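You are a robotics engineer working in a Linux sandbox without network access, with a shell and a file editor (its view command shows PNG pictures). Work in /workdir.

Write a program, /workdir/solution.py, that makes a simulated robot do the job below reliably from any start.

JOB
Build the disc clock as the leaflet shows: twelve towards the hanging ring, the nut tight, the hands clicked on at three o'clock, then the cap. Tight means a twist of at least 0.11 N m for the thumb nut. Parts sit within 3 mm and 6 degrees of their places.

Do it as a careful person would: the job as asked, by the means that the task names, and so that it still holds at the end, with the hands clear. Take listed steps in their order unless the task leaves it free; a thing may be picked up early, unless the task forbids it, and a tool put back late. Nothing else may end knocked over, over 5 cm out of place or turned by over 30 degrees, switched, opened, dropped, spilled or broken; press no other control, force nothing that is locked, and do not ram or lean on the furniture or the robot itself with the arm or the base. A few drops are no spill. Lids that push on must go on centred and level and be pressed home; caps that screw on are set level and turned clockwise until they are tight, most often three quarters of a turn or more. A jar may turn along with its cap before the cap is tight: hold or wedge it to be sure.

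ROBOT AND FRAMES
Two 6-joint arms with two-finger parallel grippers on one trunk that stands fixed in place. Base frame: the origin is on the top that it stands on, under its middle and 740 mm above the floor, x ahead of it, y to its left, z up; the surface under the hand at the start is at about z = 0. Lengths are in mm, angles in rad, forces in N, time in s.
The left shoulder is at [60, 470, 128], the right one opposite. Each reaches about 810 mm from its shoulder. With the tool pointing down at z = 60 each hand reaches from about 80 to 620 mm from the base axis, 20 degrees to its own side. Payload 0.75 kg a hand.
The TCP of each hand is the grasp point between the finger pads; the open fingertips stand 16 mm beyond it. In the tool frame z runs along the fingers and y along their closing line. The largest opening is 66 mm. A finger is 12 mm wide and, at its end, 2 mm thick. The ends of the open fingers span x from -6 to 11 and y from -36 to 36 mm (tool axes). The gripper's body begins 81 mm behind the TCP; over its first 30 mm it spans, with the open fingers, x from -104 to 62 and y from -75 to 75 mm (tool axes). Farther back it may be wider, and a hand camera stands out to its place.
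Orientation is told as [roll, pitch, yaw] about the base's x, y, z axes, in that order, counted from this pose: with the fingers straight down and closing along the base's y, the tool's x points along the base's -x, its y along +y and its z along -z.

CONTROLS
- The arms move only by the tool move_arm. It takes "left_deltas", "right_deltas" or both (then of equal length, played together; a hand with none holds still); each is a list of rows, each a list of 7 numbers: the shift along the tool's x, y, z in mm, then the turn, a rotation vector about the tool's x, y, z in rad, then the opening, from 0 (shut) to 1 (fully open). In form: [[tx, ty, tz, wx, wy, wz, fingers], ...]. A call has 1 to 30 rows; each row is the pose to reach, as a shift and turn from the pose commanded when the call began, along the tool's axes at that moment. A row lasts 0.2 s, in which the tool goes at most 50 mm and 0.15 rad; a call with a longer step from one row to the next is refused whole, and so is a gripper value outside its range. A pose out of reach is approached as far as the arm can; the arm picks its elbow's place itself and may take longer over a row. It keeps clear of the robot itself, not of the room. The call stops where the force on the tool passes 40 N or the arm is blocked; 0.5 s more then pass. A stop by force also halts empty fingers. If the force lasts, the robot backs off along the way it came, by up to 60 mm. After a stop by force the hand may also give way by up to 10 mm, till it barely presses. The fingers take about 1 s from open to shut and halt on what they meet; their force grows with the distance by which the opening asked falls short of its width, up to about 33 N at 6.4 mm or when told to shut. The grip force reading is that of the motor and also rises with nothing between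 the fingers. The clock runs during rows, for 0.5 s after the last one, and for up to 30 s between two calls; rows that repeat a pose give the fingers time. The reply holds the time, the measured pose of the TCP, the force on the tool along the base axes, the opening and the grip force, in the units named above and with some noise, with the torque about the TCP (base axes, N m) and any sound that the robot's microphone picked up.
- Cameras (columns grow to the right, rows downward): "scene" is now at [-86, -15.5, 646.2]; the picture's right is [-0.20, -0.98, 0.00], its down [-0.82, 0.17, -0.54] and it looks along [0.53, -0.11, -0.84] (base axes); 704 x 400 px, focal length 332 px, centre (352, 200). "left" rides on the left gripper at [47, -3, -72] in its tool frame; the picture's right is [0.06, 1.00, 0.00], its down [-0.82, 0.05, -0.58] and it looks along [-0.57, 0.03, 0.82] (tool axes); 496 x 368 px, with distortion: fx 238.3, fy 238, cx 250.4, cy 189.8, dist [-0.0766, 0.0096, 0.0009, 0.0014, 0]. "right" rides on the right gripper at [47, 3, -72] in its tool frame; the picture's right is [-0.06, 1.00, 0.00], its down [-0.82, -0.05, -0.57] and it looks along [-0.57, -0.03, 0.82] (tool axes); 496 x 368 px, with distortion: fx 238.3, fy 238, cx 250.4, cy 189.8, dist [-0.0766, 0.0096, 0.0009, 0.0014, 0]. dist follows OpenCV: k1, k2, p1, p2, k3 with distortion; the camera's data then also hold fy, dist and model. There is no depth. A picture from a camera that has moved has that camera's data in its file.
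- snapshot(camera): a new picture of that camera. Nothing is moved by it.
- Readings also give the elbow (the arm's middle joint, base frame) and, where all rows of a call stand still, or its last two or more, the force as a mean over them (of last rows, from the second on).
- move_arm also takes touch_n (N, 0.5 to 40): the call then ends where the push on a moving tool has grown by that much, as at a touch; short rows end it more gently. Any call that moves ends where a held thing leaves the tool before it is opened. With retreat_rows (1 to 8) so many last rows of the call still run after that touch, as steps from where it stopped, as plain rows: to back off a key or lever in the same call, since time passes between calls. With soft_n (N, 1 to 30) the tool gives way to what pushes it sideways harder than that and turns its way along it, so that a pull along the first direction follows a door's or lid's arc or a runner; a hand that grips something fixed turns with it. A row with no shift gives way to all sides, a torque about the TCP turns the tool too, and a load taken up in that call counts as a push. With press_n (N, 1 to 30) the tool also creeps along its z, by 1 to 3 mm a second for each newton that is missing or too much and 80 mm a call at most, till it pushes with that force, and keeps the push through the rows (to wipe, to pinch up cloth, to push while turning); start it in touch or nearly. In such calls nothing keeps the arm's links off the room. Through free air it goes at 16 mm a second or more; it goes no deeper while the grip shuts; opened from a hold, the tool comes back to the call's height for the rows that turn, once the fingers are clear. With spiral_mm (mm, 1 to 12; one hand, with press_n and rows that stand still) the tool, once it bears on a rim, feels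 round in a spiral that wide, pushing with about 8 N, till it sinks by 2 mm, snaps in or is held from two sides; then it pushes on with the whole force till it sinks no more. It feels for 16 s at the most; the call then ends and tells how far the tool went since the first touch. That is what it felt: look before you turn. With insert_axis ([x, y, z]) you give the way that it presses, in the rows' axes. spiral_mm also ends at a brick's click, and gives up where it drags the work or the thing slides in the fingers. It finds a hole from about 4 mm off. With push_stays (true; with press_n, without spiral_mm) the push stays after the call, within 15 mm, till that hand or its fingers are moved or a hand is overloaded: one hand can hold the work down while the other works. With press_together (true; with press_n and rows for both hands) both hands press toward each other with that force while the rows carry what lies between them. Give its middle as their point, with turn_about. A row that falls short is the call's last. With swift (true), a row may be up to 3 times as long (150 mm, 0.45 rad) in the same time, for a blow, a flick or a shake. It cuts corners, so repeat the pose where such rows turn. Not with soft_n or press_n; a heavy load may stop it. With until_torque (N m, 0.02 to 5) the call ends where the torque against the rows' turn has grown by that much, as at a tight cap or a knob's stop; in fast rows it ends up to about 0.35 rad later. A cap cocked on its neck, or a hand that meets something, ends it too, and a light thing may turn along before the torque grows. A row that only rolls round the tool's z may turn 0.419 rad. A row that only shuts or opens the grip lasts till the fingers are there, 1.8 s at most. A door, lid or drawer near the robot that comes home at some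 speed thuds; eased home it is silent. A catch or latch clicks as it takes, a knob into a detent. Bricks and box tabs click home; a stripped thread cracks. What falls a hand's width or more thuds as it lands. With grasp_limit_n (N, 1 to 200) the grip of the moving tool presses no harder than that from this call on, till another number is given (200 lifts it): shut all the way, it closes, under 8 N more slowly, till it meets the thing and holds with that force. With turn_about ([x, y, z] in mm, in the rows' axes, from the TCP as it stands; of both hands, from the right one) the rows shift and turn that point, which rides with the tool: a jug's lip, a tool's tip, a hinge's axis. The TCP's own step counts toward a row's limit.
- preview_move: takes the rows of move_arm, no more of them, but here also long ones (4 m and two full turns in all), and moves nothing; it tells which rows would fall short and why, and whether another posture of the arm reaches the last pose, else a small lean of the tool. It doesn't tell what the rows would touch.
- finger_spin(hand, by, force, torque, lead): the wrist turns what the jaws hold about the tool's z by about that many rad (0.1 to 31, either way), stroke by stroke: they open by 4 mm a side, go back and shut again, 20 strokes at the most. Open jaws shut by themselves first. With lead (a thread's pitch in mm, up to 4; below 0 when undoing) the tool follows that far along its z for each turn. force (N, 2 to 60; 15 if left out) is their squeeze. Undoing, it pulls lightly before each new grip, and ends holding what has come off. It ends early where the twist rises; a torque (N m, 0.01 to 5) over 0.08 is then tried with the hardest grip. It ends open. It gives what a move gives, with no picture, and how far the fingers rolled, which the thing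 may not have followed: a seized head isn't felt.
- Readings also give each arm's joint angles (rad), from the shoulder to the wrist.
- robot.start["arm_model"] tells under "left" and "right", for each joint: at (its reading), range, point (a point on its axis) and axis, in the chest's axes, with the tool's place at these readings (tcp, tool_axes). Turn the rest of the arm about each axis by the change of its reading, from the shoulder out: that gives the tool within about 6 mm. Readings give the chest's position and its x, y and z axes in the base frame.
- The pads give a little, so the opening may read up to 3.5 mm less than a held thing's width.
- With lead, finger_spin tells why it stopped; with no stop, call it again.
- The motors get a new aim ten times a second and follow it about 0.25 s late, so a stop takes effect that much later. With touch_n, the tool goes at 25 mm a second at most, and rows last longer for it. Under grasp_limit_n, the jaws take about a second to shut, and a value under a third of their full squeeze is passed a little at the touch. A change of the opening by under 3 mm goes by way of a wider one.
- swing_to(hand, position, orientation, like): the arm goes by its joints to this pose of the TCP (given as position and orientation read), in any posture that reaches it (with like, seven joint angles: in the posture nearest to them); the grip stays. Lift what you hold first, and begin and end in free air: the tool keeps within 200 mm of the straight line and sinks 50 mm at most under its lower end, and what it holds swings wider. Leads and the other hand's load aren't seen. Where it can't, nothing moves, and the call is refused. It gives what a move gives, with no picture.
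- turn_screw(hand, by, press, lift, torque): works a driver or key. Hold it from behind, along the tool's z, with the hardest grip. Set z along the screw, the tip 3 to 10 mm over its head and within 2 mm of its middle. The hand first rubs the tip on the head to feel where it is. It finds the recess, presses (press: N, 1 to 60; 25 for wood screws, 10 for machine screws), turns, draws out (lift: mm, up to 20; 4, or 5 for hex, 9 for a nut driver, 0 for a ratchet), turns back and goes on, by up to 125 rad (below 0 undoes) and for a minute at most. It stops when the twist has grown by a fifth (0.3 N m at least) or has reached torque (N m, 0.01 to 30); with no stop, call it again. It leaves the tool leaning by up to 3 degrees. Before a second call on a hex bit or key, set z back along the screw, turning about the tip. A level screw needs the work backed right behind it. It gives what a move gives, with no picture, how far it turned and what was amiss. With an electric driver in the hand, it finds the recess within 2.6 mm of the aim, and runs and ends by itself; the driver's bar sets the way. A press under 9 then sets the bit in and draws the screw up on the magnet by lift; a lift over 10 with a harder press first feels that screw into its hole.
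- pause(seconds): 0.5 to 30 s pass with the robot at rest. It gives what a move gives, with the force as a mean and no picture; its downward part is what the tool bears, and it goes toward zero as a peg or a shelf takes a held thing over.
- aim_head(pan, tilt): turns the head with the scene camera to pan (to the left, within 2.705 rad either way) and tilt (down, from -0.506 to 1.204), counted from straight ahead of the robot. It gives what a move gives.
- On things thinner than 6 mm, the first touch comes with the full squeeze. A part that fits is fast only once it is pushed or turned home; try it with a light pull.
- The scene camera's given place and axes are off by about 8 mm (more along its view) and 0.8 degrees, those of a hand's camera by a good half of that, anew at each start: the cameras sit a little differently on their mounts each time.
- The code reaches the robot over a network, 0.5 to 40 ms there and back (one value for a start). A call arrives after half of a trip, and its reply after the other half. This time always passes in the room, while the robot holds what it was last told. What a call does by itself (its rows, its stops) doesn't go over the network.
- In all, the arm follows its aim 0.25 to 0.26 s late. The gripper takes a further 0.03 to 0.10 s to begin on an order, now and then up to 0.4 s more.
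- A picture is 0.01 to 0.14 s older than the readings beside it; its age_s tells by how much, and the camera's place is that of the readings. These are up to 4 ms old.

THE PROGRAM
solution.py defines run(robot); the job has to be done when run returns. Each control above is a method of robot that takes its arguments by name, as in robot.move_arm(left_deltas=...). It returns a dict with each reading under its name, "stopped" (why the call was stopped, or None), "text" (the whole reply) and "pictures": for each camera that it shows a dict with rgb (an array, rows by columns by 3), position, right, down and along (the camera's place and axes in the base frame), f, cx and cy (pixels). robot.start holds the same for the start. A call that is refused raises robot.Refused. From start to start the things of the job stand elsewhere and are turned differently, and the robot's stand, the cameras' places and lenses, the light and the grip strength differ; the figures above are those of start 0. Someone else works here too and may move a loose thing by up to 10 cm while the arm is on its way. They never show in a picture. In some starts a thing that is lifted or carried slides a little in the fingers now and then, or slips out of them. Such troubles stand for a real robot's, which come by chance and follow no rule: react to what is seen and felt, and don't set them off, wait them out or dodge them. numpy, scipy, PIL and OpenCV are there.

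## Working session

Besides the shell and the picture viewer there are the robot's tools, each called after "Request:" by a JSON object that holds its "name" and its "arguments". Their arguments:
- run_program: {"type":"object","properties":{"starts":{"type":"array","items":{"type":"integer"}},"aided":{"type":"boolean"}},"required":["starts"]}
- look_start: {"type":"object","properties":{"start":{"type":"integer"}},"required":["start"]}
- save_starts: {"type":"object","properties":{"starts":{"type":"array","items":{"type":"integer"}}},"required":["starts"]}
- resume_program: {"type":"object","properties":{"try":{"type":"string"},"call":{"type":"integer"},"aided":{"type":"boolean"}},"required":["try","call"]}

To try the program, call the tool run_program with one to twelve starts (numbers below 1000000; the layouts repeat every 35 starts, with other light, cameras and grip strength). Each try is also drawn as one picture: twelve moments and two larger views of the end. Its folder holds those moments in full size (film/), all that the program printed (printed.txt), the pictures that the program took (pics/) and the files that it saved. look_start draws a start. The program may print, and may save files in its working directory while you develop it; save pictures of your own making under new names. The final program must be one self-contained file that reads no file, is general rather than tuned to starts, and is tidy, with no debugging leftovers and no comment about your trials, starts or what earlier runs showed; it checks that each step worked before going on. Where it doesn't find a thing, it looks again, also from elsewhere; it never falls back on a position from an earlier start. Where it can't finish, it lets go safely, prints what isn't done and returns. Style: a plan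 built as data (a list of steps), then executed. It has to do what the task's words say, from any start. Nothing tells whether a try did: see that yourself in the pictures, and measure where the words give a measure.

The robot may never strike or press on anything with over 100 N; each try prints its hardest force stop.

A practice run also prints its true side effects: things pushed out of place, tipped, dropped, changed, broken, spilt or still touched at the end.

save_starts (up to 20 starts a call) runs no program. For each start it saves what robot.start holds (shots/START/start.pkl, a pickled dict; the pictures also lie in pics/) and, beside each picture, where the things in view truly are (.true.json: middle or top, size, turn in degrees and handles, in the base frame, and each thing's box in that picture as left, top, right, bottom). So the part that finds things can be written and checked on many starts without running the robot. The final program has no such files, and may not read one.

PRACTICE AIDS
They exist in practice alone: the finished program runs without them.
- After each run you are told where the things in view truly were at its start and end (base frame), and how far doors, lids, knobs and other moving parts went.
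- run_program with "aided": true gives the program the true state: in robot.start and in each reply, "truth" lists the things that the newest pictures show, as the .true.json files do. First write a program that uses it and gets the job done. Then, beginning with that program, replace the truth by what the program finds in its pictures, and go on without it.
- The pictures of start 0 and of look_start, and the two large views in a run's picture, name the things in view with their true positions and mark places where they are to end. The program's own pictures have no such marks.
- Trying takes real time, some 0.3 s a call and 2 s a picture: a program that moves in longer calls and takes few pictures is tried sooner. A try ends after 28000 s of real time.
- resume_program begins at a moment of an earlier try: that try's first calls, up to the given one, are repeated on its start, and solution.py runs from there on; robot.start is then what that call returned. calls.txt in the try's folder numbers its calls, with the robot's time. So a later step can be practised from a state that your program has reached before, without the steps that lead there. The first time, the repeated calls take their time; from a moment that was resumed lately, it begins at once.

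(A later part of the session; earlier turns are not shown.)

```bash
cd /workdir && cat src/g_scout.py
```

```text
# ---------------------------------------------------------------- looking about

CARRY = 114.0                        # the height of the TCP at which hand and load pass over everything
PARK = {"left": tool_frame((280, 380, 220), 0), "right": tool_frame((280, -330, 220), 0)}
OPEN_SPACE = {"left": (230, 230, CARRY), "right": (230, -210, CARRY)}
HEAD_POSES = [(0.0, 1.12), (-0.45, 1.0), (0.45, 1.0), (0.0, 0.85)]


class Scout:
    """Takes the hands about the table and finds things on it."""

    def __init__(self, robot):
        link = self.link = Link(robot)
        self.survey = Survey(robot.start)
        self.room = Room(link, self.survey)
        self.arms = {side: Arm(link, self.survey, side) for side in PARK}
        self.ring_votes = np.zeros(4)
        self.first_glance, self.sought = None, set()
        self.laid = {}               # where parts have left the hand

    def travel(self, arm, goal):
        """Up, across and down to goal, by the first way that has room enough."""
        start, end, room = arm.tool, arm.reach(goal), self.room
        towards = unit((goal - start)[:3, 3] * [1, 1, 0])
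        detour = [arm.frame_at(OPEN_SPACE[arm.side], joints[5]) for joints in (arm.joints, end)]
        arc = [raised(self.survey.tool(arm.side, joints), CARRY) for joints in np.linspace(arm.joints, end, 6)[1:-1]]
        wanted = np.minimum(np.minimum(room.gaps(arm, arm.joints), room.gaps(arm, end)) - 2, 15)
        best = -np.inf, None
        for slant, between in ((0, []), (0, detour), (60, []), (60, detour), (0, arc)):
            rise = [raised(start, min(CARRY, start[2, 3] + 16)), raised(shifted(start, slant * towards), CARRY)]
            postures = [arm.joints]
            try:
                for corner in rise * int(start[2, 3] < CARRY - 4) + between + [raised(goal, CARRY), goal]:
                    step = difference(self.survey.tool(arm.side, postures[-1]), corner)
                    if length(step[:3]) + 50 * length(step[3:]) > 1:
                        postures += arm.line(corner, 16.0 if corner is goal else 26.0, postures[-1])
                        postures.append(postures[-1])
            except Trouble:
                continue
            spare = min((room.gaps(arm, joints) - wanted).min() for joints in postures)
            if spare > best[0]:
                best = spare, postures
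            if spare >= 0:
                break
        if best[1] is None:
            raise Trouble(f"there is no way for the {arm.side} hand to {goal[:3, 3].round()}")
        arm.follow(best[1], hold=3)

    def park(self, arm):
        if apart(arm.tool[:3, 3], PARK[arm.side][:3, 3]) > 20 or arm.tool[2, 3] < 180:
            self.travel(arm, PARK[arm.side])

    def use(self, side):
        """The arm of this side, with the other one out of its way."""
        self.park(self.arms["left" if side == "right" else "right"])
        return self.arms[side]

    def approach(self, arm, spot, height, roll=0.0, back=0.0):
        """Goes to a comfortable place from which the hand's camera sees spot."""
        def tool(each, more):
            return arm.frame_at(spot * [1, 1, 0] + height * UP, each) @ frame((back + more, 0, 0))

        choices = [(tool(each, more), penalty) for each in np.arange(-2.5, 2.6, 0.25)
                   for more, penalty in ((0, 0), (25, 2), (-25, 3), (-50, 8))]
        self.travel(arm, min(choices, key=lambda choice: self.room.strain(arm, choice[0], roll) + choice[1])[0])

    def view(self, arm, spot, height, roll=0.0, back=0.0):
        self.approach(arm, spot, height, roll, back)
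        return self.look(arm)

    def look(self, arm):
        """A picture of the hand's camera, placed by the landmarks."""
        picture = arm.look()
        clear = picture.clear.copy()
        if arm.load:
            picture.hide_body(placed(picture.tool @ arm.held, at_height(circle(arm.load.radius + 2, 24)[0], 0)))
        self.room.hide_work(picture)
        if self.survey.sight_landmarks(picture):
            self.glance()
            self.survey.sight_landmarks(picture)
        picture.clear = clear
        return picture

    def glance(self, pose=HEAD_POSES[0]):
        """A picture of the head camera. Plaque and board are found anew if they are not where they were."""
        picture = self.room.glance(*pose)
        for arm in self.arms.values():
            picture.hide_body(placed(arm.tool, HAND_POINTS))
        lost = (set(LANDMARKS) - self.survey.known).union(self.survey.sight_landmarks(picture))
        if [name for name in sorted(lost) if self.room.find_landmark(name, picture)]:
            self.survey.sight_landmarks(picture)
        return picture

    def take_bearings(self):
        for arm in self.arms.values():
            arm.opening = FULL_OPENING
            self.travel(arm, PARK[arm.side])
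        for pose in HEAD_POSES:
            self.first_glance = self.glance(pose)
            if self.survey.known == set(LANDMARKS) and self.room.leaflet is not None:
                break
        if self.survey.known != set(LANDMARKS):
            raise Trouble("the plaque or the parts board is not to be seen")

    def calibrate(self, side, views):
        """Shows the landmarks to a hand's camera. Each view names one, a height and a roll of the wrist."""
        arm, sightings = self.use(side), 0
        arm.opening = FULL_OPENING
        for name, height, roll in views:
            self.approach(arm, self.survey.place(name)[:3, 3], height, roll, back=35)
            if side not in self.survey.mounted:
                self.survey.measure_fingers(Picture(side, self.link.snapshot(side), arm.width))
            picture = self.look(arm)
            sightings += name in picture.landmarks
            if "plaque" in picture.landmarks:
                self.ring_votes = np.maximum(self.ring_votes, self.room.ring_scores(picture))
        if side not in self.survey.mounted or sightings < len(views) - 1:
            raise Trouble(f"the {side} hand's camera could not be matched with the table")

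    def find_ring(self):
        """Turns the plaque's frame so that its x axis points to the hanging ring."""
        arm = self.use("right")
        for k in range(5):
            second, first = np.sort(self.ring_votes)[-2:]
            if first > max(0.5, second + 0.25):
                self.survey.x[self.survey.index["plaque"][2]] += self.ring_votes.argmax() * np.pi / 2
                return
            if k < 4:
                picture = self.view(arm, placed(turned(self.room.plaque, k * np.pi / 2), RING), CARRY, back=20)
                self.ring_votes[k] = self.room.ring_scores(picture)[k]
        raise Trouble("the hanging ring is not to be seen")

    def candidates(self, arm, part, allowed):
        """Where the part may be: where it left the hand, then what pictures from more and more places suggest."""
        def search(picture, area, height, count, least):
            found = part.probe.search(picture, area, height, allowed, count=count)
            return [place for score, place in found if score > least]

        def on_table(picture, count, least):
            self.room.hide_leaflet(picture)
            self.room.hide_work(picture)
            return search(picture, TABLE, part.rest or BOARD_TOP / 2, count, least)

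        if part in self.laid:
            last = self.laid.pop(part)
            yield last
            yield from on_table(self.view(arm, last[:3, 3], 140, back=20), 2, 0.45)
        if part.name not in self.sought:
            self.sought.add(part.name)
            self.survey.register(self.first_glance)
            yield from on_table(self.first_glance, 1, 0.5)
        self.park(arm)
        yield from on_table(self.glance(), 3, 0.42)
        board, plaque = self.survey.place("board")[:3, 3], self.room.plaque[:3, 3]
        yield from search(self.view(arm, plaque, 140, back=20), (plaque[:2] - 80, plaque[:2] + 80),
                          self.room.ground(placed(self.room.plaque, RING / 2)), 3, 0.45)
        spots = {"right": [board, board + [0, -130, 0], board + [-120, 0, 0], board + [130, -80, 0]],
                 "left": [plaque + [0, 150, 0], plaque + [120, 250, 0]]}
        for spot in spots[arm.side]:
            yield from on_table(self.view(arm, spot, 150, back=20), 3, 0.35)
        self.park(arm)
        for pose in HEAD_POSES[1:]:
            yield from on_table(self.glance(pose), 3, 0.35)

    def find(self, arm, part):
        """Returns the part's frame and the close picture that shows it. A spot is looked at from two sides at most."""
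        def looks(points):
            return sum(apart(points, spot) < 15 for spot in refuted)

        def allowed(points):
            free = self.room.may_lie(points) | (part is DIAL)
            return free & arm.serves(points) & (looks(points) < 2)

        arm.opening, refuted = FULL_OPENING, []
        for rough in self.candidates(arm, part, allowed):
            spot = rough[:3, 3]
            picture = self.view(arm, spot, max(100, self.room.ground(spot) + 90, 60 + 1.3 * part.radius),
                                roll=2.0 * looks(spot), back=part.radius // 30 * 8)
            (score, near), = part.probe.search(picture, (spot[:2] - 30, spot[:2] + 30), spot[2], allowed)
            for start in [near] * (score > 0.35) + [rough]:
                place = self.locate(part, picture, start, 12)
                if place is not None and (part is not DIAL or part.probe.score(picture, place) > 0.62):
                    return place, picture
            refuted.append(spot)
        raise Trouble(f"the {part.name} is not to be found")

    def locate(self, part, picture, rough, spread, seen=False):
        """The part's frame in a close picture, if it is about at rough, turned by up to spread degrees.

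        Each way in which it can lie is tried; if it was seen before, also just as it is in rough.
        """
        turns = np.arange(-spread, spread + 1, 3) * DEG if part.period else [0]
        ray, fits = placed(rough, UP * part.height / 2) - picture.camera[:3, 3], []
        for way in self.room.resting(part, rough) + [rough] * seen:
            way = shifted(way, ray * [1, 1, 0] * (way - rough)[2, 3] / ray[2])
            tilt = 0.02 if lean(way) < 0.1 else 0.04
            fit = part.shape.fit(picture, picture.camera, [turned(way, angle) for angle in turns], (14, 14),
                                 [2, 2, 1, tilt, tilt, 0.05], tries=2)
            fits.append((fit.merit + 0.04 * (0 < part.rest == way[2, 3]), fit))
        if part is DIAL and max(fit.quality for _, fit in fits) < 0.7:
            slants = [np.r_[0, 0, 15 - rough[2, 3], 0.25 * bearing(angle)] for angle in np.arange(8) * np.pi / 4]
            for slant in slants + [np.eye(6)[2] * (height - rough[2, 3]) for height in (8, 20)]:
                way = nudged(level_frame(rough[:3, 3] + ray * [1, 1, 0] * slant[2] / ray[2], heading(rough)), slant)
                fit = part.shape.fit(picture, picture.camera, [turned(way, angle) for angle in turns], (14, 14),
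                                     [4, 4, 6, 0.1, 0.1, 0.08], reaches=(8, 6, 4, 2, 2))
                fits.append((fit.merit, fit))
        fit = max(fits, key=lambda each: each[0])[1]
        colours = part.probe.score(picture, fit.frame)
        return fit.frame if fit.quality > 0.55 and colours > 0 and fit.quality + colours / 2 > 0.8 else None

    def inspect(self, arm, part):
        """Looks at the clock from above. Returns the part's frame if it shows there, and the picture."""
        arm.opening = FULL_OPENING
        picture = self.view(arm, self.room.plaque[:3, 3], CARRY, roll=arm.joints[5], back=15)
        if "plaque" not in picture.landmarks:
            raise Trouble("the plaque does not show under the hand")
        seat = self.room.seat(part)
        guesses = [turned(seat, angle * DEG) for angle in (range(-18, 19, 3) if part.period else [0])]
        if part.radius > 30:
            fit = part.shape.fit(picture, picture.camera, guesses, (7, 7), [2, 2, 1, 0.05, 0.05, 0.05])
        else:
            guesses = [shifted(guess, lift * UP) for guess in guesses
                       for lift in np.arange(0, SPINDLE_TIP + 1 - part.seat, 1.5)]
            fit = part.shape.fit(picture, picture.camera, guesses, (2, 2), [0.7, 0.7, 1.5, 0.03, 0.03, 0.05], tries=3)
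        signs = zip([fit.quality, *part.probe.scores(picture, fit.frame)], part.proof)
        return (fit.frame if all(sign > least for sign, least in signs) else None), picture
```

```bash
cd /workdir && cat src/h_builder.py src/i_plan.py
```

```text
# ---------------------------------------------------------------- the work

EASY_REACH = 548.0                   # from the right shoulder to the plaque's middle
HELD_UP = 3.0                        # the force reading above which a part that is lowered has met something
NUT_STROKE = 2.35                    # the wrist rolls from minus this to plus this
CLICK_FORCES = 3, 5, 7, 10, 13
TRIAL_TWISTS = 0.2, 0.2, 0.18, 0.17  # N m, well over the 0.11 that count as tight
LIGHT_SQUEEZE = 16                   # N
POCKET_NECK = 16.5                   # below this height the movement is past the pocket's bevelled rim


class Builder(Scout):
    """Fetches and mounts the parts."""

    def __init__(self, robot):
        super().__init__(robot)
        self.offered = set()         # the parts that have left the hand at the clock
        self.origin = None           # where the part in hand was taken
        self.missed = []             # where the tool has just failed to take a part
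        self.doubts = []             # what could not be made sure of

    def draw_plaque_near(self):
        """Pulls the plaque by its pocket towards the right arm, if that could hardly reach it."""
        plaque, shoulder = self.room.plaque, self.arms["right"].chain.shoulder
        way = (shoulder - plaque[:3, 3]) * [1, 1, 0]
        if length(way) < EASY_REACH + 8:
            return
        arm, shift = self.use("left"), unit(way) * min(length(way) - EASY_REACH, 44)
        start = min((level_frame(plaque[:3, 3], np.arctan2(way[1], way[0])) @ grip(15.5, side) for side in (-90, 90)),
                    key=lambda tool: self.room.strain(arm, tool))
        arm.opening = 20
        self.travel(arm, shifted(start, 15 * UP))
        for stretch in (0, length(shift) + 15, length(shift) + 8):
            arm.go(shifted(start, unit(way) * stretch), 5)
        self.survey.reset("plaque", shifted(plaque, shift), 8, 8 * DEG)
        self.let_go(arm)
        arm.opening = FULL_OPENING
        self.view(arm, self.room.plaque[:3, 3], 130, back=35)
        if apart(self.room.plaque[:3, 3], shoulder) > EASY_REACH + 25:
            raise Trouble("the plaque is too far from the right arm")

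    # ------------------------------------------------------------ taking parts

    def upright(self, part, place):
        """The frame by which the hand goes. A round part that leans is taken from straight above."""
        if part.period and 3.5 * DEG < lean(place) < 25 * DEG:
            return place
        return level_frame(placed(place, UP * part.height / 2) - UP * part.height / 2, heading(place))

    def dip(self, part, tool):
        """How far the fingertips would reach into what lies under them."""
        tips = placed(tool, [[x, y * part.width / 2, FINGER_END] for x in (-3, 10) for y in (-1.4, -1, 1, 1.4)])
        return max(0, (self.room.ground(tips) + 0.3 - tips[:, 2]).max())

    def grasp(self, part, place, grip):
        """The tool's frame for this grip. For a round part that lies flat, the fingertips stay above the ground."""
        tool = self.upright(part, place) @ grip
        flat = not part.period and place[2, 3] < self.room.ground(place[:3, 3]) + 4
        return shifted(tool, UP * self.dip(part, tool) * flat)

    def choose_grip(self, arm, part, place, picture):
        """The grip that has room at the fingertips and suits the arm both here and at the clock.

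        Beside something tall the hand may lean. A grip that has missed is shunned.
        """
        room = self.room
        beside = [[x, side * (part.width / 2 + y), FINGER_END - 2]
                  for x in range(-5, 13, 2) for y in range(4, 15, 2) for side in (-1, 1)]

        def cost(grip):
            tool, end = self.grasp(part, place, grip), room.seat(part) @ grip
            total = room.strain(arm, tool) + room.strain(arm, shifted(tool, 25 * UP)) + 80 * lean(grip)
            total += 12 * sum(length(difference(tool, each)[3:]) < 0.4 for each in self.missed)
            total += 8 * max(0, self.dip(part, self.upright(part, place) @ grip) - 2.5)
            if part.period > np.pi:
                total += room.strain(arm, end) + room.strain(arm, raised(end, CARRY))
                total += 8 * abs(np.sin(tool_yaw(grip))) * (part is not DIAL)
            else:
                total += 150 * picture.clutter(placed(tool, beside))
            if not part.period and lean(place) > 10 * DEG:
                total += 300 * (place[:3, 2] @ tool[:3, 1] / np.sin(lean(place))) ** 2
            return total

        best = min(part.grips, key=cost)
        if cost(best) > 25:
            best = min([best] + [pitched(grip, angle * DEG) for grip in part.grips for angle in (-18, 18)], key=cost)
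        if cost(best) == np.inf:
            raise Trouble(f"the {part.name} is out of reach")
        return best

    def pick_up(self, arm, part, place, picture):
        """Takes the part that the picture shows at about this place, and lifts it a little."""
        arm.opening = min(part.width + 15, FULL_OPENING)
        for _ in range(2):
            rough, grip = place, self.choose_grip(arm, part, place, picture)
            tool = self.grasp(part, rough, grip)
            self.missed.append(tool)
            self.travel(arm, tool @ frame((0, 0, -part.height - 12)))
            self.missed.pop()
            place = self.locate(part, self.look(arm), rough, 3, seen=True)
            if place is None:
                raise Trouble(f"the {part.name} is no longer where it was seen")
            if not part.period:
                place = turned(place, heading(rough) - heading(place))
            if length(place[:3, 2] - rough[:3, 2]) < 0.2:
                break
        tool = self.grasp(part, place, grip)
        self.missed.append(tool)
        arm.come_down(tool, part.height + 4)
        held = inverse(arm.tool) @ place
        held[1, 3] = (inverse(tool) @ place)[1, 3]
        arm.grip(0)
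        self.survey.loosen("board", [1, 1, 0.5 * DEG])
        if abs(arm.width + 1 - part.width) > 3.5:
            raise Trouble(f"the fingers did not get hold of the {part.name}")
        arm.load, arm.held, self.origin, self.missed = part, held, place, []
        arm.go(tool @ frame((0, 0, -14)), 4)
        self.check_hold(arm, arm.look(), first=True)

    def check_hold(self, arm, picture, first=False):
        """Finds in the picture where the load sits in the fingers. After the first time it can only have slid."""
        part, mount, pinch = arm.load, self.survey.mount(arm.side), frame((PAD_MIDDLE, 0, FINGER_END - 3))

        def slid(sinks, pitches=(0,), yaws=(0,)):
            return [pinch @ frame(sink * UP, turn((0, pitch * DEG, yaw * DEG))) @ inverse(pinch) @ arm.held
                    for sink in sinks for pitch in pitches for yaw in (yaws if part.period > np.pi else (0,))]

        self.check_width(arm)
        fit = part.shape.fit(picture, mount, slid([0], yaws=range(-9, 10, 3)), (3, 8) if first else (0, 0),
                             [1.2 if first else 0.35, 0.5, 1.0, 0.015, 0.03, 0.05])
        if fit.quality < 0.7:
            groups = [slid([sink], pitches) for sink in range(-2, 12, 2) for pitches in ([0], range(-30, 31, 5))]
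            groups += [slid([sink], yaws=range(-44, 45, 2)) for sink in (0, 3) if part.period > np.pi]
            other = max((part.shape.fit(picture, mount, guesses, (3, 4), [0.8, 0.6, 1.0, 0.015, 0.06, 0.05])
                         for guesses in groups), key=lambda each: each.merit)
            fit = other if other.quality > max(0.6, fit.quality + 0.2) else fit
        if fit.quality < 0.4:
            raise Trouble(f"the {part.name} does not show in the fingers")
        arm.held = fit.frame
        if lean(arm.held) > (12 if part.period else 7) * DEG:
            raise Trouble(f"the {part.name} does not sit straight in the fingers")

    def carries(self, arm):
        """Tells whether the hand has a load. If that has slipped out, the spot is noted."""
        if arm.load and arm.width < arm.load.width - 5:
            self.note_parting(arm, arm.tool)
        return arm.load is not None

    def note_parting(self, arm, tool):
        lying = tool @ arm.held
        spot = lying[:3, 3] * [1, 1, 0]
        if apart(spot, self.room.plaque[:3, 3]) > 45:
            self.offered.discard(arm.load)
        self.laid[arm.load], arm.load = level_frame(spot + self.room.ground(spot) * UP, heading(lying)), None

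    def check_width(self, arm):
        part = arm.load
        if not self.carries(arm):
            raise Trouble(f"the {part.name} slipped out of the fingers")

    def lay_down(self, arm):
        """Puts the load on a free, flat spot near where it was taken."""
        part, room, home = arm.load, self.room, self.origin[:3, 3]
        if apart(home, room.plaque[:3, 3]) < PLAQUE_HALF:
            home = np.array(OPEN_SPACE[arm.side])
        picture = self.view(arm, home, CARRY, roll=arm.joints[5])
        self.check_width(arm)
        here, best = arm.tool, (np.inf, None)
        middle = placed(here @ arm.held, UP * part.height / 2)
        above = max(here[2, 3] - middle[2] + part.height / 2, FINGER_END) + 0.5
        disc = at_height(np.vstack([circle(radius, 16)[0] for radius in np.linspace(3, part.extent + 12, 6)]), 0)
        for shift in np.vstack([at_height(circle(distance, 12)[0], 0) for distance in (10, 35, 60, 85, 120)]):
            area = middle * [1, 1, 0] + shift + disc
            ground = room.ground(area)
            if np.ptp(ground) == 0 and ground[0] <= BOARD_TOP and room.may_lie(area).all():
                tool = shifted(here, shift + UP * (ground[0] + above - here[2, 3]))
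                cost = 200 * picture.clutter(area + ground[0] * UP) + room.strain(arm, tool)
                cost += length(shift) / 20 + 4 * (ground[0] == 0)
                best = min(best, (cost, tool), key=lambda each: each[0])
        if best[1] is None:
            raise Trouble(f"there is no free spot for the {part.name}")
        hover = part.extent * np.sin(lean(arm.held)) + 8
        self.travel(arm, shifted(best[1], (hover + 8) * UP))
        arm.come_down(best[1], hover)
        self.note_parting(arm, best[1])
        self.let_go(arm)

    def let_go(self, arm):
        """Stops pressing, opens the fingers a little and lifts them."""
        arm.load = None
        if abs(arm.push_back) > HELD_UP:
            arm.push(0)
        if arm.opening == 0:
            arm.grip(arm.width + 11)
        arm.go(shifted(arm.tool, 18 * UP), 5)

    def recover(self):
        """After trouble: lays down what is carried and lifts the hands."""
        for arm in self.arms.values():
            if self.carries(arm):
                self.lay_down(arm)
            elif arm.tool[2, 3] < CARRY - 20:
                self.let_go(arm)

    def clear_hands(self):
        for arm in self.arms.values():
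            self.park(arm)

    # ------------------------------------------------------------ mounting parts

    def mount(self, part, finish=None):
        """Fetches the part, puts it on the clock and checks that it is there. finish is done before letting go."""
        arm = self.use(part.hand)
        place, picture = self.inspect(arm, part) if part in self.offered else (None, None)
        if not self.is_placed(part, place):
            self.pick_up(arm, part, *((place, picture) if place is not None else self.find(arm, part)))
            self.put_on(arm, part)
            if finish:
                finish(self, arm)
            self.let_go(arm)
            place, _ = self.inspect(arm, part)
        if not self.is_placed(part, place):
            raise Trouble(f"the {part.name} is not in its place")
        self.secure(arm, part)
        self.room.built.add(part)

    def is_placed(self, part, place):
        if place is None:
            return False
        off = inverse(self.room.seat(part)) @ place
        return (length(off[:2, 3]) < 5 and off[2, 3] < part.slack and lean(off) < 6 * DEG
                and abs(heading(off)) < 5.5 * DEG)

    def put_on(self, arm, part):
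        """Carries the load to the clock and lowers it into its place."""
        def goal(height, spin):
            return shifted(turned(self.room.seat(part), spin), UP * (height - part.seat)) @ inverse(arm.held)

        def strain(spin):
            return sum(self.room.strain(arm, raised(goal(part.seat, spin), height), -NUT_STROKE * (part is NUT))
                       for height in (0, CARRY))

        def posture(height):
            return arm.reach(goal(min(height, part.entry - 1), spin), above=max(height - part.entry + 1, 0))

        spin = min(np.arange(0, 2 * np.pi - 0.01, part.period or 15 * DEG), key=strain)
        self.offered.add(part)
        for _ in range(5):
            self.travel(arm, raised(goal(part.entry + 12, spin), CARRY - 14))
            picture = self.look(arm)
            self.check_hold(arm, picture)
            if "plaque" in picture.landmarks and apart(arm.tool[:3, 3], goal(0, spin)[:3, 3]) < 9:
                arm.follow(arm.line(goal(part.entry + 12, spin), 8, arm.joints), trust=0)
                arm.land(posture(part.entry + 4), arm.held[:3, 3], 0.6, 6)
                if self.is_as_believed(arm):
                    break
        else:
            raise Trouble(f"the {part.name} cannot be brought over its place")
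        self.survey.loosen("plaque", [2, 2, 2 * DEG])
        if part is NUT:
            arm.grip(0, LIGHT_SQUEEZE)
        self.lower(arm, part, posture)
        arm.load = None

    def is_as_believed(self, arm):
        """Looks whether the load has slid or the plaque has shifted."""
        before = inverse(self.room.plaque) @ arm.tool @ arm.held
        self.check_hold(arm, self.look(arm))
        change = difference(before, inverse(self.room.plaque) @ arm.tool @ arm.held)
        return length(change[:2]) < 1.3 and abs(change[2]) < 2.5 and length(change[3:]) < 3 * DEG

    def lower(self, arm, part, posture):
        """Goes down step by step through the postures, and wiggles where the load is held up."""
        level, snaps, wiggles = part.entry + 4, self.link.snaps, [1.5, 2.2, 3.0, 3.0]
        ground = PLAQUE_TOP if part is MOVEMENT else part.seat
        floor = max(part.seat, ground + FINGER_END - arm.held[2, 3]) + 7 * (part is NUT)
        gate = POCKET_NECK if part is MOVEMENT else floor + 3.5
        while level > floor - 14:
            self.check_width(arm)
            spot, held_up = placed(arm.tool, arm.held[:3, 3]), arm.push_back > HELD_UP
            if spot[2] < (gate if held_up or self.link.snaps > snaps else floor + 1.2):
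                if not part.clicks or self.click_home(arm, snaps, CLICK_FORCES[:2 if wiggles else None]):
                    return
                if part is MOVEMENT and spot[2] < floor + 2:
                    return
                if spot[2] < floor + 1.2 and self.click_home(arm, snaps, CLICK_FORCES[2:]):
                    return
                arm.push(3)
                spot, held_up = placed(arm.tool, arm.held[:3, 3]), True
            if not held_up:
                arm.creep(posture(level - part.step) - posture(level))
                level -= part.step
            elif wiggles and spot[2] > floor - 6:
                arm.wiggle(spot - self.room.plaque[:3, 3], wiggles.pop(0))
            else:
                break
        raise Trouble(f"the {part.name} does not go on")

    def click_home(self, arm, snaps, forces=CLICK_FORCES):
        """Presses till more than so many snaps were heard, and no harder: that could lever the movement out."""
        for force in forces:
            if self.link.snaps == snaps:
                arm.push(force)
        return self.link.snaps > snaps

    def secure(self, arm, part):
        """Sees to it that, by ear, all fits up to this part's hold. The movement is pressed home through the dial."""
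        def missing():
            return sum(each.clicks for each in parts) - len(self.doubts) - self.link.snaps + self.link.pops

        parts = {*self.room.built, part}
        base = DIAL if DIAL in parts else part
        for top in (base, part if part.clicks else base) * 2:
            if missing() <= 0:
                return
            self.press_on(arm, top)
            if not self.is_placed(part, self.inspect(arm, part)[0]):
                raise Trouble(f"the {part.name} is not in its place")
        self.doubts += [f"a click is missing at or under the {part.name}, though it was pressed"] * missing()

    def press_on(self, arm, part):
        """Presses with the fingertips on a part of the clock, to both sides of the spindle and clear of the blades."""
        top, snaps = DIAL_FACE if part is DIAL else part.seat + part.height, self.link.snaps
        tool = min((self.room.plaque @ grip(top, degrees) for degrees in range(45, 360, 90)),
                   key=lambda each: self.room.strain(arm, each))
        arm.opening = part.straddle
        self.travel(arm, raised(tool, CARRY - 6))
        arm.come_down(tool, CARRY - 12 - tool[2, 3])
        self.click_home(arm, snaps)
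        self.let_go(arm)

    def seat_dial(self, side=DIAL.hand):
        """Sees to it that the dial lies flat round the spacer's collar, with twelve towards the ring.

        The hand of this side takes the first look.
        """
        for _ in range(8):
            arm = self.use(side)
            dial = self.see_dial(arm)
            off = (self.room.plaque - dial)[:3, 3] * [1, 1, 0]
            flat = lean(dial) < 1.3 * DEG and length(off) < 1.8
            if flat and abs(wrapped(heading(dial) - heading(self.room.seat(DIAL)))) < 2.0 * DEG:
                return
            if side != DIAL.hand:
                side = DIAL.hand
                continue
            if flat:
                self.turn_dial(arm, dial)
            else:
                self.shift_dial(arm, dial, off)
            self.survey.loosen("plaque", [2, 2, 1 * DEG])
        raise Trouble("the dial does not come to lie flat and straight")

    def see_dial(self, arm):
        dial, _ = self.inspect(arm, DIAL)
        if dial is None:
            raise Trouble("the dial does not show on the clock")
        return dial

    def shift_dial(self, arm, dial, off):
        """Pushes the dial by its rim till its hole drops over the collar. On the collar it lies aslant."""
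        way = unit(off - 40 * dial[:3, 2] * [1, 1, 0])
        rim = level_frame((dial[:3, 3] - DIAL_RADIUS * way) * [1, 1, 0], np.arctan2(way[1], way[0]))
        faces = [(rim @ grip(31, degrees, np.array([-depth, 0, 0]), along), penalty) for degrees, along, depth, penalty
                 in ((180, 0, 9.2, 0), (0, 0, 2.8, 2), (90, 3.5, 4, 4), (-90, 3.5, 4, 4))]
        touch = min(faces, key=lambda face: self.room.strain(arm, face[0]) + face[1])[0]
        arm.opening = 0
        self.travel(arm, shifted(touch, -7 * way))
        arm.go(shifted(touch, (length(off) + 1.2) * way), 1.5)
        arm.go(shifted(touch, -7 * way), 4)

    def turn_dial(self, arm, dial):
        """Shuts the fingers where a stud belongs, which brings it there."""
        straight = level_frame(dial[:3, 3] * [1, 1, 0] + DIAL.seat * UP, heading(self.room.seat(DIAL)))
        tool = min((straight @ grip(5, 90 * k + side, stud) for k, stud in enumerate(STUDS) for side in (0, 180)),
                   key=lambda each: self.room.strain(arm, each))
        arm.opening = DIAL.width + 12 + 2 * length(placed(dial, STUDS[0]) - placed(straight, STUDS[0]))
        self.travel(arm, shifted(tool, 20 * UP))
        arm.come_down(tool, 12)
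        arm.grip(0, LIGHT_SQUEEZE)
        self.let_go(arm)

    # ------------------------------------------------------------ the nut

    def take_nut(self, arm, roll, along, tips, squeeze):
        """Grips the nut on its thread, with the wrist at this roll and the fingertips at this height."""
        def goal():
            return arm.frame_at(self.room.plaque[:3, 3] + UP * (tips + FINGER_END), roll) @ frame((-along, 0, 0))

        self.survey.loosen("plaque", [1.5, 1.5, 2 * DEG])
        if arm.opening == 0:
            arm.push(0)
            arm.grip(NUT.width + 11)
            arm.roll(roll - arm.joints[5])
            self.look(arm)
            arm.go(goal(), 2)
        else:
            arm.opening = NUT.width + 15
            self.travel(arm, shifted(goal(), 22 * UP))
            self.look(arm)
            arm.come_down(goal(), 14)
        arm.grip(0, squeeze)
        if arm.width < NUT.width / 2:
            self.room.built.discard(NUT)
        if abs(arm.width + 1 - NUT.width) > 2.5:
            raise Trouble("the fingers did not get hold of the nut")

    def turn_nut(self, arm):
        """One stroke, pressing so that the plaque stays put. Tells whether the nut resisted."""
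        arm.push(3)
        return bool(arm.roll(NUT_STROKE - arm.joints[5], 0.25, until_torque=0.06))

    def twist_nut(self, arm, torque):
        """A slow stroke with the hardest grip. Tells whether the nut, and not the washer, has borne this torque."""
        self.let_go(arm)
        self.secure(arm, NUT)
        self.take_nut(arm, -0.3, 3.0, 44.0, FULL_SQUEEZE)
        arm.push(3)
        stopped = arm.roll(0.6, 0.03, until_torque=torque)
        return "torque" in str(stopped) and arm.tool[2, 3] - FINGER_END > NUT.seat + 1

    def tighten_nut(self):
        """Runs the nut down with a light grip, which does not lever the movement out, and tries it twice over."""
        arm = self.use(NUT.hand)
        if NUT not in self.room.built:
            self.mount(NUT, Builder.turn_nut)
        for _ in range(14):
            self.take_nut(arm, -NUT_STROKE, 0.5, 45.0, LIGHT_SQUEEZE)
            borne = 0
            for torque in TRIAL_TWISTS if self.turn_nut(arm) else ():
                borne += self.twist_nut(arm, torque)
                if borne == 2:
                    self.let_go(arm)
                    self.secure(arm, NUT)
                    return
        raise Trouble("the nut does not get tight")

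    def keep_dial_straight(self):
        """If the nut has dragged the dial round, it is slackened, the dial is set right and it is tightened again."""
        arm = self.use(NUT.hand)
        for _ in range(3):
            skew = wrapped(heading(self.see_dial(arm)) - heading(self.room.plaque))
            if abs(skew) < 4.5 * DEG:
                self.room.skew = skew / 2
                return
            self.take_nut(arm, 1.0, 2.0, 43.5, FULL_SQUEEZE)
            arm.push(3)
            arm.roll(-2.0, 0.08)
            self.let_go(arm)
            self.seat_dial()
            self.tighten_nut()
        raise Trouble("the dial turns with the nut")


# ---------------------------------------------------------------- the plan

ATTEMPTS = 6
LEFT_VIEWS = [("plaque", 170, 0), ("plaque", 120, 1.5), ("plaque", 120, -1.5)]
RIGHT_VIEWS = [("board", 190, 0), ("board", 130, 1.5), ("plaque", 120, 1.2), ("plaque", 120, -1.2)]
PLAN = [
    ("find the plaque and the parts board", Builder.take_bearings, ()),
    ("calibrate the left arm", Builder.calibrate, ("left", LEFT_VIEWS)),
    ("bring the plaque within reach", Builder.draw_plaque_near, ()),
    ("calibrate the right arm", Builder.calibrate, ("right", RIGHT_VIEWS)),
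    ("find the hanging ring", Builder.find_ring, ()),
    ("press the movement into the plaque", Builder.mount, (MOVEMENT,)),
    ("put the spacer on", Builder.mount, (SPACER,)),
    ("lay the dial on, twelve towards the ring", Builder.mount, (DIAL,)),
    ("centre the dial on the spacer", Builder.seat_dial, ()),
    ("put the washer on", Builder.mount, (WASHER,)),
    ("start the nut on its thread", Builder.mount, (NUT, Builder.turn_nut)),
    ("see that the dial still lies right", Builder.seat_dial, (NUT.hand,)),
    ("screw the nut tight", Builder.tighten_nut, ()),
    ("see that the dial has stayed straight", Builder.keep_dial_straight, ()),
    ("click the hour hand on at three", Builder.mount, (HOUR_HAND,)),
    ("click the minute hand on at twelve", Builder.mount, (MINUTE_HAND,)),
    ("press the cap on", Builder.mount, (CAP,)),
    ("take the hands clear", Builder.clear_hands, ()),
]


def perform(builder, action, arguments):
    """Does a step, and begins it anew after trouble. Returns the last trouble if it does not work out."""
    trouble = None
    for _ in range(ATTEMPTS):
        try:
            if trouble:
                builder.recover()
            action(builder, *arguments)
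            return None
        except Trouble as error:
            trouble = error
    return trouble


def run(robot):
    builder = Builder(robot)
    for number, (_, action, arguments) in enumerate(PLAN):
        trouble = perform(builder, action, arguments)
        if trouble:
            perform(builder, Builder.recover, ())
            perform(builder, Builder.clear_hands, ())
            print(f"Gave up: {trouble}.")
            print("Not done: " + "; ".join(name for name, *_ in PLAN[number:-1]) + ".")
            return
    print("; ".join(["The clock is built"] + builder.doubts) + ".")
```

```bash
cd /workdir && cat tt.py && echo ------- && cat tt2.py && echo ------- && cat tt3.py && echo ------- && cat ex7.py && echo ---- && cat off.py && ls runs | tail -50 | tr '\n' ' '
```

```text
from off import *
from dbg import show,tile,label
import time,os
CASES=[('043_start49',386,HOUR_HAND,(213,-14)),('043_start49',388,HOUR_HAND,(213,-14)),('043_start49',454,MINUTE_HAND,(200,-5)),('043_start49',456,MINUTE_HAND,(200,-5)),
('043_start50',340,HOUR_HAND,(177,-34)),('043_start50',357,HOUR_HAND,(161,-89)),('043_start50',359,HOUR_HAND,(161,-89)),('043_start50',393,MINUTE_HAND,(156,-59)),('043_start50',395,MINUTE_HAND,(156,-59)),('043_start54',324,HOUR_HAND,(172,-39)),('043_start54',326,HOUR_HAND,(172,-39))]
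if not os.path.exists('tmp/tt.pkl'):
    out=[];cache={}
    for run,n,part,spot in CASES:
        if run not in cache: cache={run:pics(run)[0]}
        out.append(cache[run][n])
    pickle.dump(out,open('tmp/tt.pkl','wb'))
PICS=pickle.load(open('tmp/tt.pkl','rb'))
def shape(outline,bore): return Shape(Wall(circle(7.45,28),0.2,7.9),Post(7.45,1.5,7),Wall(blade(*outline,1.5),7.3,8),Bore(bore,8))
SH={HOUR_HAND:shape(HOUR_BLADE,2.9),MINUTE_HAND:shape(MINUTE_BLADE,1.9)}
HUB={HOUR_HAND:Probe([Cue(circle(7.5,10),6,(3,4.5),paleness,0.3)],2.0),MINUTE_HAND:Probe([Cue(circle(7.5,10),6,(3,4.5),yellowness,0.25)],2.0)}
if __name__=='__main__':
  for (run,n,part,spot),p in zip(CASES,PICS):
    b=state(run,9); b.survey.reset('plaque',p.plaque,1,1); b.survey.reset('board',p.board,1,1)
    t=p.truth[part.name]; spot=np.array(spot)
    f=HUB[part].search(p,(spot-70,spot+70),4,b.room.may_lie,count=6)
    print(run,n,part.name,t['centre'],t['yaw'],t['tilt'],' '.join(f'{s:.2f}{g[:2,3].round()}' for s,g in f))
-------
from tt import *
import sys
def lt(b,part,p,rough):
    eye=p.camera[:3,3]; ray=rough[:3,3]+6*UP-eye; fits=[]
    for h in (0,BOARD_TOP,PLAQUE_TOP,DIAL_FACE):
        spot=(eye+ray*(h+6-eye[2])/ray[2])*[1,1,0]
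        if h not in b.room.ground(spot+at_height(circle(7,8)[0],0)): continue
        for roll,rise,pitches in ((0,4,(part.droop,-0.05,-0.3)),(180,4,(0,-0.3)),(90,7.5,(0.1,-0.15)),(-90,7.5,(0.1,-0.15))):
            poses=[frame((0,0,0),turn((0,pi,0))@turn((roll*DEG,0,0)))@frame(-4*UP) for pi in pitches]
            g=[level_frame(spot+(h+rise)*UP,y)@q for y in np.arange(0,360,4)*DEG for q in poses]
            f=SH[part].fit(p,p.camera,g,(9,9),[2,2,1.2,0.07,0.07,0.05],tries=2); f.tag=(h,roll); fits.append(f)
    return sorted(fits,key=lambda f:-f.merit)
ims=[]
for (run,n,part,spot),p in zip(CASES,PICS):
    b=state(run,9); b.survey.reset('plaque',p.plaque,1,1); b.survey.reset('board',p.board,1,1)
    t=p.truth[part.name]; spot=np.array(spot); t0=time.time(); c=p.clear.copy(); b.room.hide_work(p)
    f=HUB[part].search(p,(spot-70,spot+70),4,b.room.may_lie,count=6); p.clear=c
    print(run,n,part.name,t['centre'],t['yaw'],t['tilt']); allf=[]
    for s,g in f:
        fs=lt(b,part,p,g)
        if not fs: continue
        x=fs[0]; allf.append(x)
        if x.merit>0.42: print(f"   {s:.2f} {placed(x.frame,4*UP)} y{heading(x.frame)/DEG:.0f} t{np.arccos(x.frame[2,2])/DEG:.0f} q{x.quality:.2f} n{x.expected['thing']} col{np.round(part.probe.scores(p,x.frame),2)} hub{HUB[part].score(p,level_frame(placed(x.frame,4*UP)-6*UP)):.2f} |",' '.join(f'{y.tag}{y.merit:.2f}' for y in fs[:3]))
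    x=max(allf,key=lambda f:f.merit); c=p.project(placed(x.frame,[15,0,4])); ims.append(label(show(p,x,2.5,[c[0]-70,c[1]-55,c[0]+70,c[1]+55],mask=False),f'{n} {x.tag}'))
print(time.time()-t0); tile(ims,4)
-------
from tt import *
import sys
Q={HOUR_HAND:(paleness,0.04),MINUTE_HAND:(yellowness,0.03)}
def signed(p,quality,soft):
    smooth=cv2.GaussianBlur(quality(p.rgb).astype('f4'),(0,0),0.8)
    across, down = (cv2.Sobel(smooth, cv2.CV_32F, *order, scale=1 / 8) for order in ((1, 0), (0, 1)))
    size=np.hypot(across,down)
    out=[]
    for a in np.arange(24)*15*DEG:
        d=-(across*np.cos(a)+down*np.sin(a)); out.append(d*np.abs(d)/(size+1e-6)/(size+soft))
    return np.array(out,'f4')
def match(shape,p,maps,guesses,reach):
    room=inverse(p.camera); found=[]
    for g in guesses:
        total=np.zeros((2*reach+1,2*reach+1)); n=0
        for e in shape.outline(room@g):
            _,px,ac=e.project(p,room@g); n+=len(px)
            ways=np.rint(np.arctan2(ac[:,1],ac[:,0])/(15*DEG)).astype(int)%24
            for w,(c,r) in zip(ways,np.rint(px).astype(int)): total+=maps[w,r:r+total.shape[0],c:c+total.shape[1]]
        r,c=np.unravel_index(total.argmax(),total.shape)
        spots=p.pixels(placed(room,g[:3,3]+np.eye(3,k=-1)))
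        sh=np.linalg.lstsq((spots[1:]-spots[0]).T,np.subtract([c,r],reach),rcond=1e-3)[0]
        found.append((total.max()/max(n,60),shifted(g,np.r_[sh,0])))
    return sorted(found,key=lambda e:-e[0])
def shape(outline,bore): return Shape(Wall(circle(7.45,28),0.2,7.9),Post(7.45,1.5,7),Wall(blade(*outline,1.5),7.3,8))
SH2={HOUR_HAND:shape(HOUR_BLADE,2.9),MINUTE_HAND:shape(MINUTE_BLADE,1.9)}
def lt(b,part,p,rough,maps):
    eye=p.camera[:3,3]; ray=rough[:3,3]+6*UP-eye; fits=[]
    for h in (0,BOARD_TOP,PLAQUE_TOP,DIAL_FACE):
        spot=(eye+ray*(h+6-eye[2])/ray[2])*[1,1,0]
        if h not in b.room.ground(spot+at_height(circle(7,8)[0],0)): continue
        for roll,rise,pitches in ((0,4,(part.droop,-0.05,-0.3)),(180,4,(0,-0.3)),(90,7.5,(0.1,-0.15)),(-90,7.5,(0.1,-0.15))):
            poses=[frame((0,0,0),turn((0,pi,0))@turn((roll*DEG,0,0)))@frame(-4*UP) for pi in pitches]
            g=[level_frame(spot+(h+rise)*UP,y)@q for y in np.arange(0,360,3)*DEG for q in poses]
            s,f=match(SH2[part],p,maps,g,10)[0]; fits.append((s,f,(h,roll)))
    return sorted(fits,key=lambda f:-f[0])
if __name__=='__main__':
  ims=[]
  for (run,n,part,spot),p in zip(CASES,PICS):
    b=state(run,9); b.survey.reset('plaque',p.plaque,1,1); b.survey.reset('board',p.board,1,1)
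    t=p.truth[part.name]; spot=np.array(spot); t0=time.time(); c=p.clear.copy(); b.room.hide_work(p)
    f=HUB[part].search(p,(spot-70,spot+70),4,b.room.may_lie,count=6); p.clear=c
    maps=np.pad(signed(p,*Q[part])*p.clear,((0,0),(10,10),(10,10)))
    print(run,n,part.name,t['centre'],t['yaw'],t['tilt']); allf=[]
    for s,g in f:
        fs=lt(b,part,p,g,maps)
        if fs: allf.append((s,fs))
    allf.sort(key=lambda e:-e[1][0][0])
    for s,fs in allf[:3]:
        x=fs[0][1]; print(f"   {s:.2f} {placed(x,4*UP)} y{heading(x)/DEG:.0f} t{np.arccos(x[2,2])/DEG:.0f} hub{HUB[part].score(p,level_frame(placed(x,4*UP)-6*UP)):.2f} |",' '.join(f'{y[2]}{y[0]:.2f}' for y in fs[:3]))
    _,x,tag=allf[0][1][0]; c=p.project(placed(x,[15,0,4])); im=show(p,None,2.5,mask=False); v=inverse(p.camera)@x
    for e in SH2[part].outline(v):
        for a in e.project(p,v)[1]: cv2.circle(im,tuple(int(k) for k in (a+.5)*2.5),1,(0,255,0),-1)
    ims.append(label(im[max(0,int((c[1]-55)*2.5)):int((c[1]+55)*2.5),max(0,int((c[0]-70)*2.5)):int((c[0]+70)*2.5)],f'{n} {tag}'))
  print(time.time()-t0); tile(ims,4)
-------
"""drop test: take a part, let it fall on its way to the clock, and see whether it is taken again"""
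import sys; sys.path.insert(0,'/workdir')
import devrun,lib,numpy as np
from lib import *
from devrun import log,G,NAMES
def drops(parts,cycles,seed=0):
    def extra(b):
        rng=np.random.default_rng(seed); res=[]
        for part in parts:
            arm=b.use(part.hand)
            def fetch(b):
                if not b.carries(arm): b.pick_up(arm,part,*b.find(arm,part))
            home=None
            for k in range(cycles+1):
                n=G['spy'].n; log('=====',part.name,k)
                t=lib.perform(b,fetch,())
                if k: res.append(f"{part.name}{k}@{n} {where} {'FAIL' if t else 'ok'} {G['spy'].n-n}"); print(res[-1])
                if t: 
                    lib.perform(b,Builder.recover,()); break
                if k==cycles: b.lay_down(arm); break
                home=arm.tool[:3,3] if home is None else home
                u=rng.uniform(0.1,0.85); spot=home*(1-u)+u*b.room.plaque[:3,3]
                b.approach(arm,spot,rng.uniform(95,114),arm.joints[5])
                arm.opening=min(66,part.width+6); arm.send([arm.aim]*4); b.note_parting(arm,arm.tool); arm.opening=66; arm.send([arm.aim]*4)
                for cam in ('scene',arm.side): b.link.snapshot(cam)
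                t=G['spy'].T[NAMES[part.name]]; where=f"from {arm.tool[:2,3].round()} to {t['centre']} t{t['tilt']}"
    return extra
----
"""offline access to a saved state"""
import pickle,types,numpy as np,devrun,lib
from lib import *
devrun.log=lambda *a:None; Trouble.__init__=devrun._ti; devrun.G['spy']=types.SimpleNamespace(n=0,T={})
def state(run,k):
    spy=types.SimpleNamespace(start=None,T={},n=0); return devrun.load_state(spy,f'/workdir/runs/{run}/step{k}.pkl')
def pics(run):
    P,C=pickle.load(open(f'/workdir/runs/{run}/log.pkl','rb'))
    for p in P: p.rgb=p.rgb.astype('f4')
    return {p.n:p for p in P},{c[0]:c for c in C}
038_start42 038_start46 038_start51 038_start59 038_start62 038_start64 038_start65 038_start67 038_start68 039_start6 040_start35 040_start37 040_start40 040_start42 040_start46 040_start51 040_start59 040_start62 040_start64 040_start65 040_start67 040_start68 041_start33 042_start35 042_start37 042_start38 042_start42 042_start44 042_start45 042_start47 042_start48 042_start62 043_start49 043_start50 043_start54 044_start116 044_start119 044_start120 045_start106 045_start109 045_start112 045_start123 045_start124 045_start125 045_start127 045_start128 045_start129 045_start133 045_start134 045_start135 
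```

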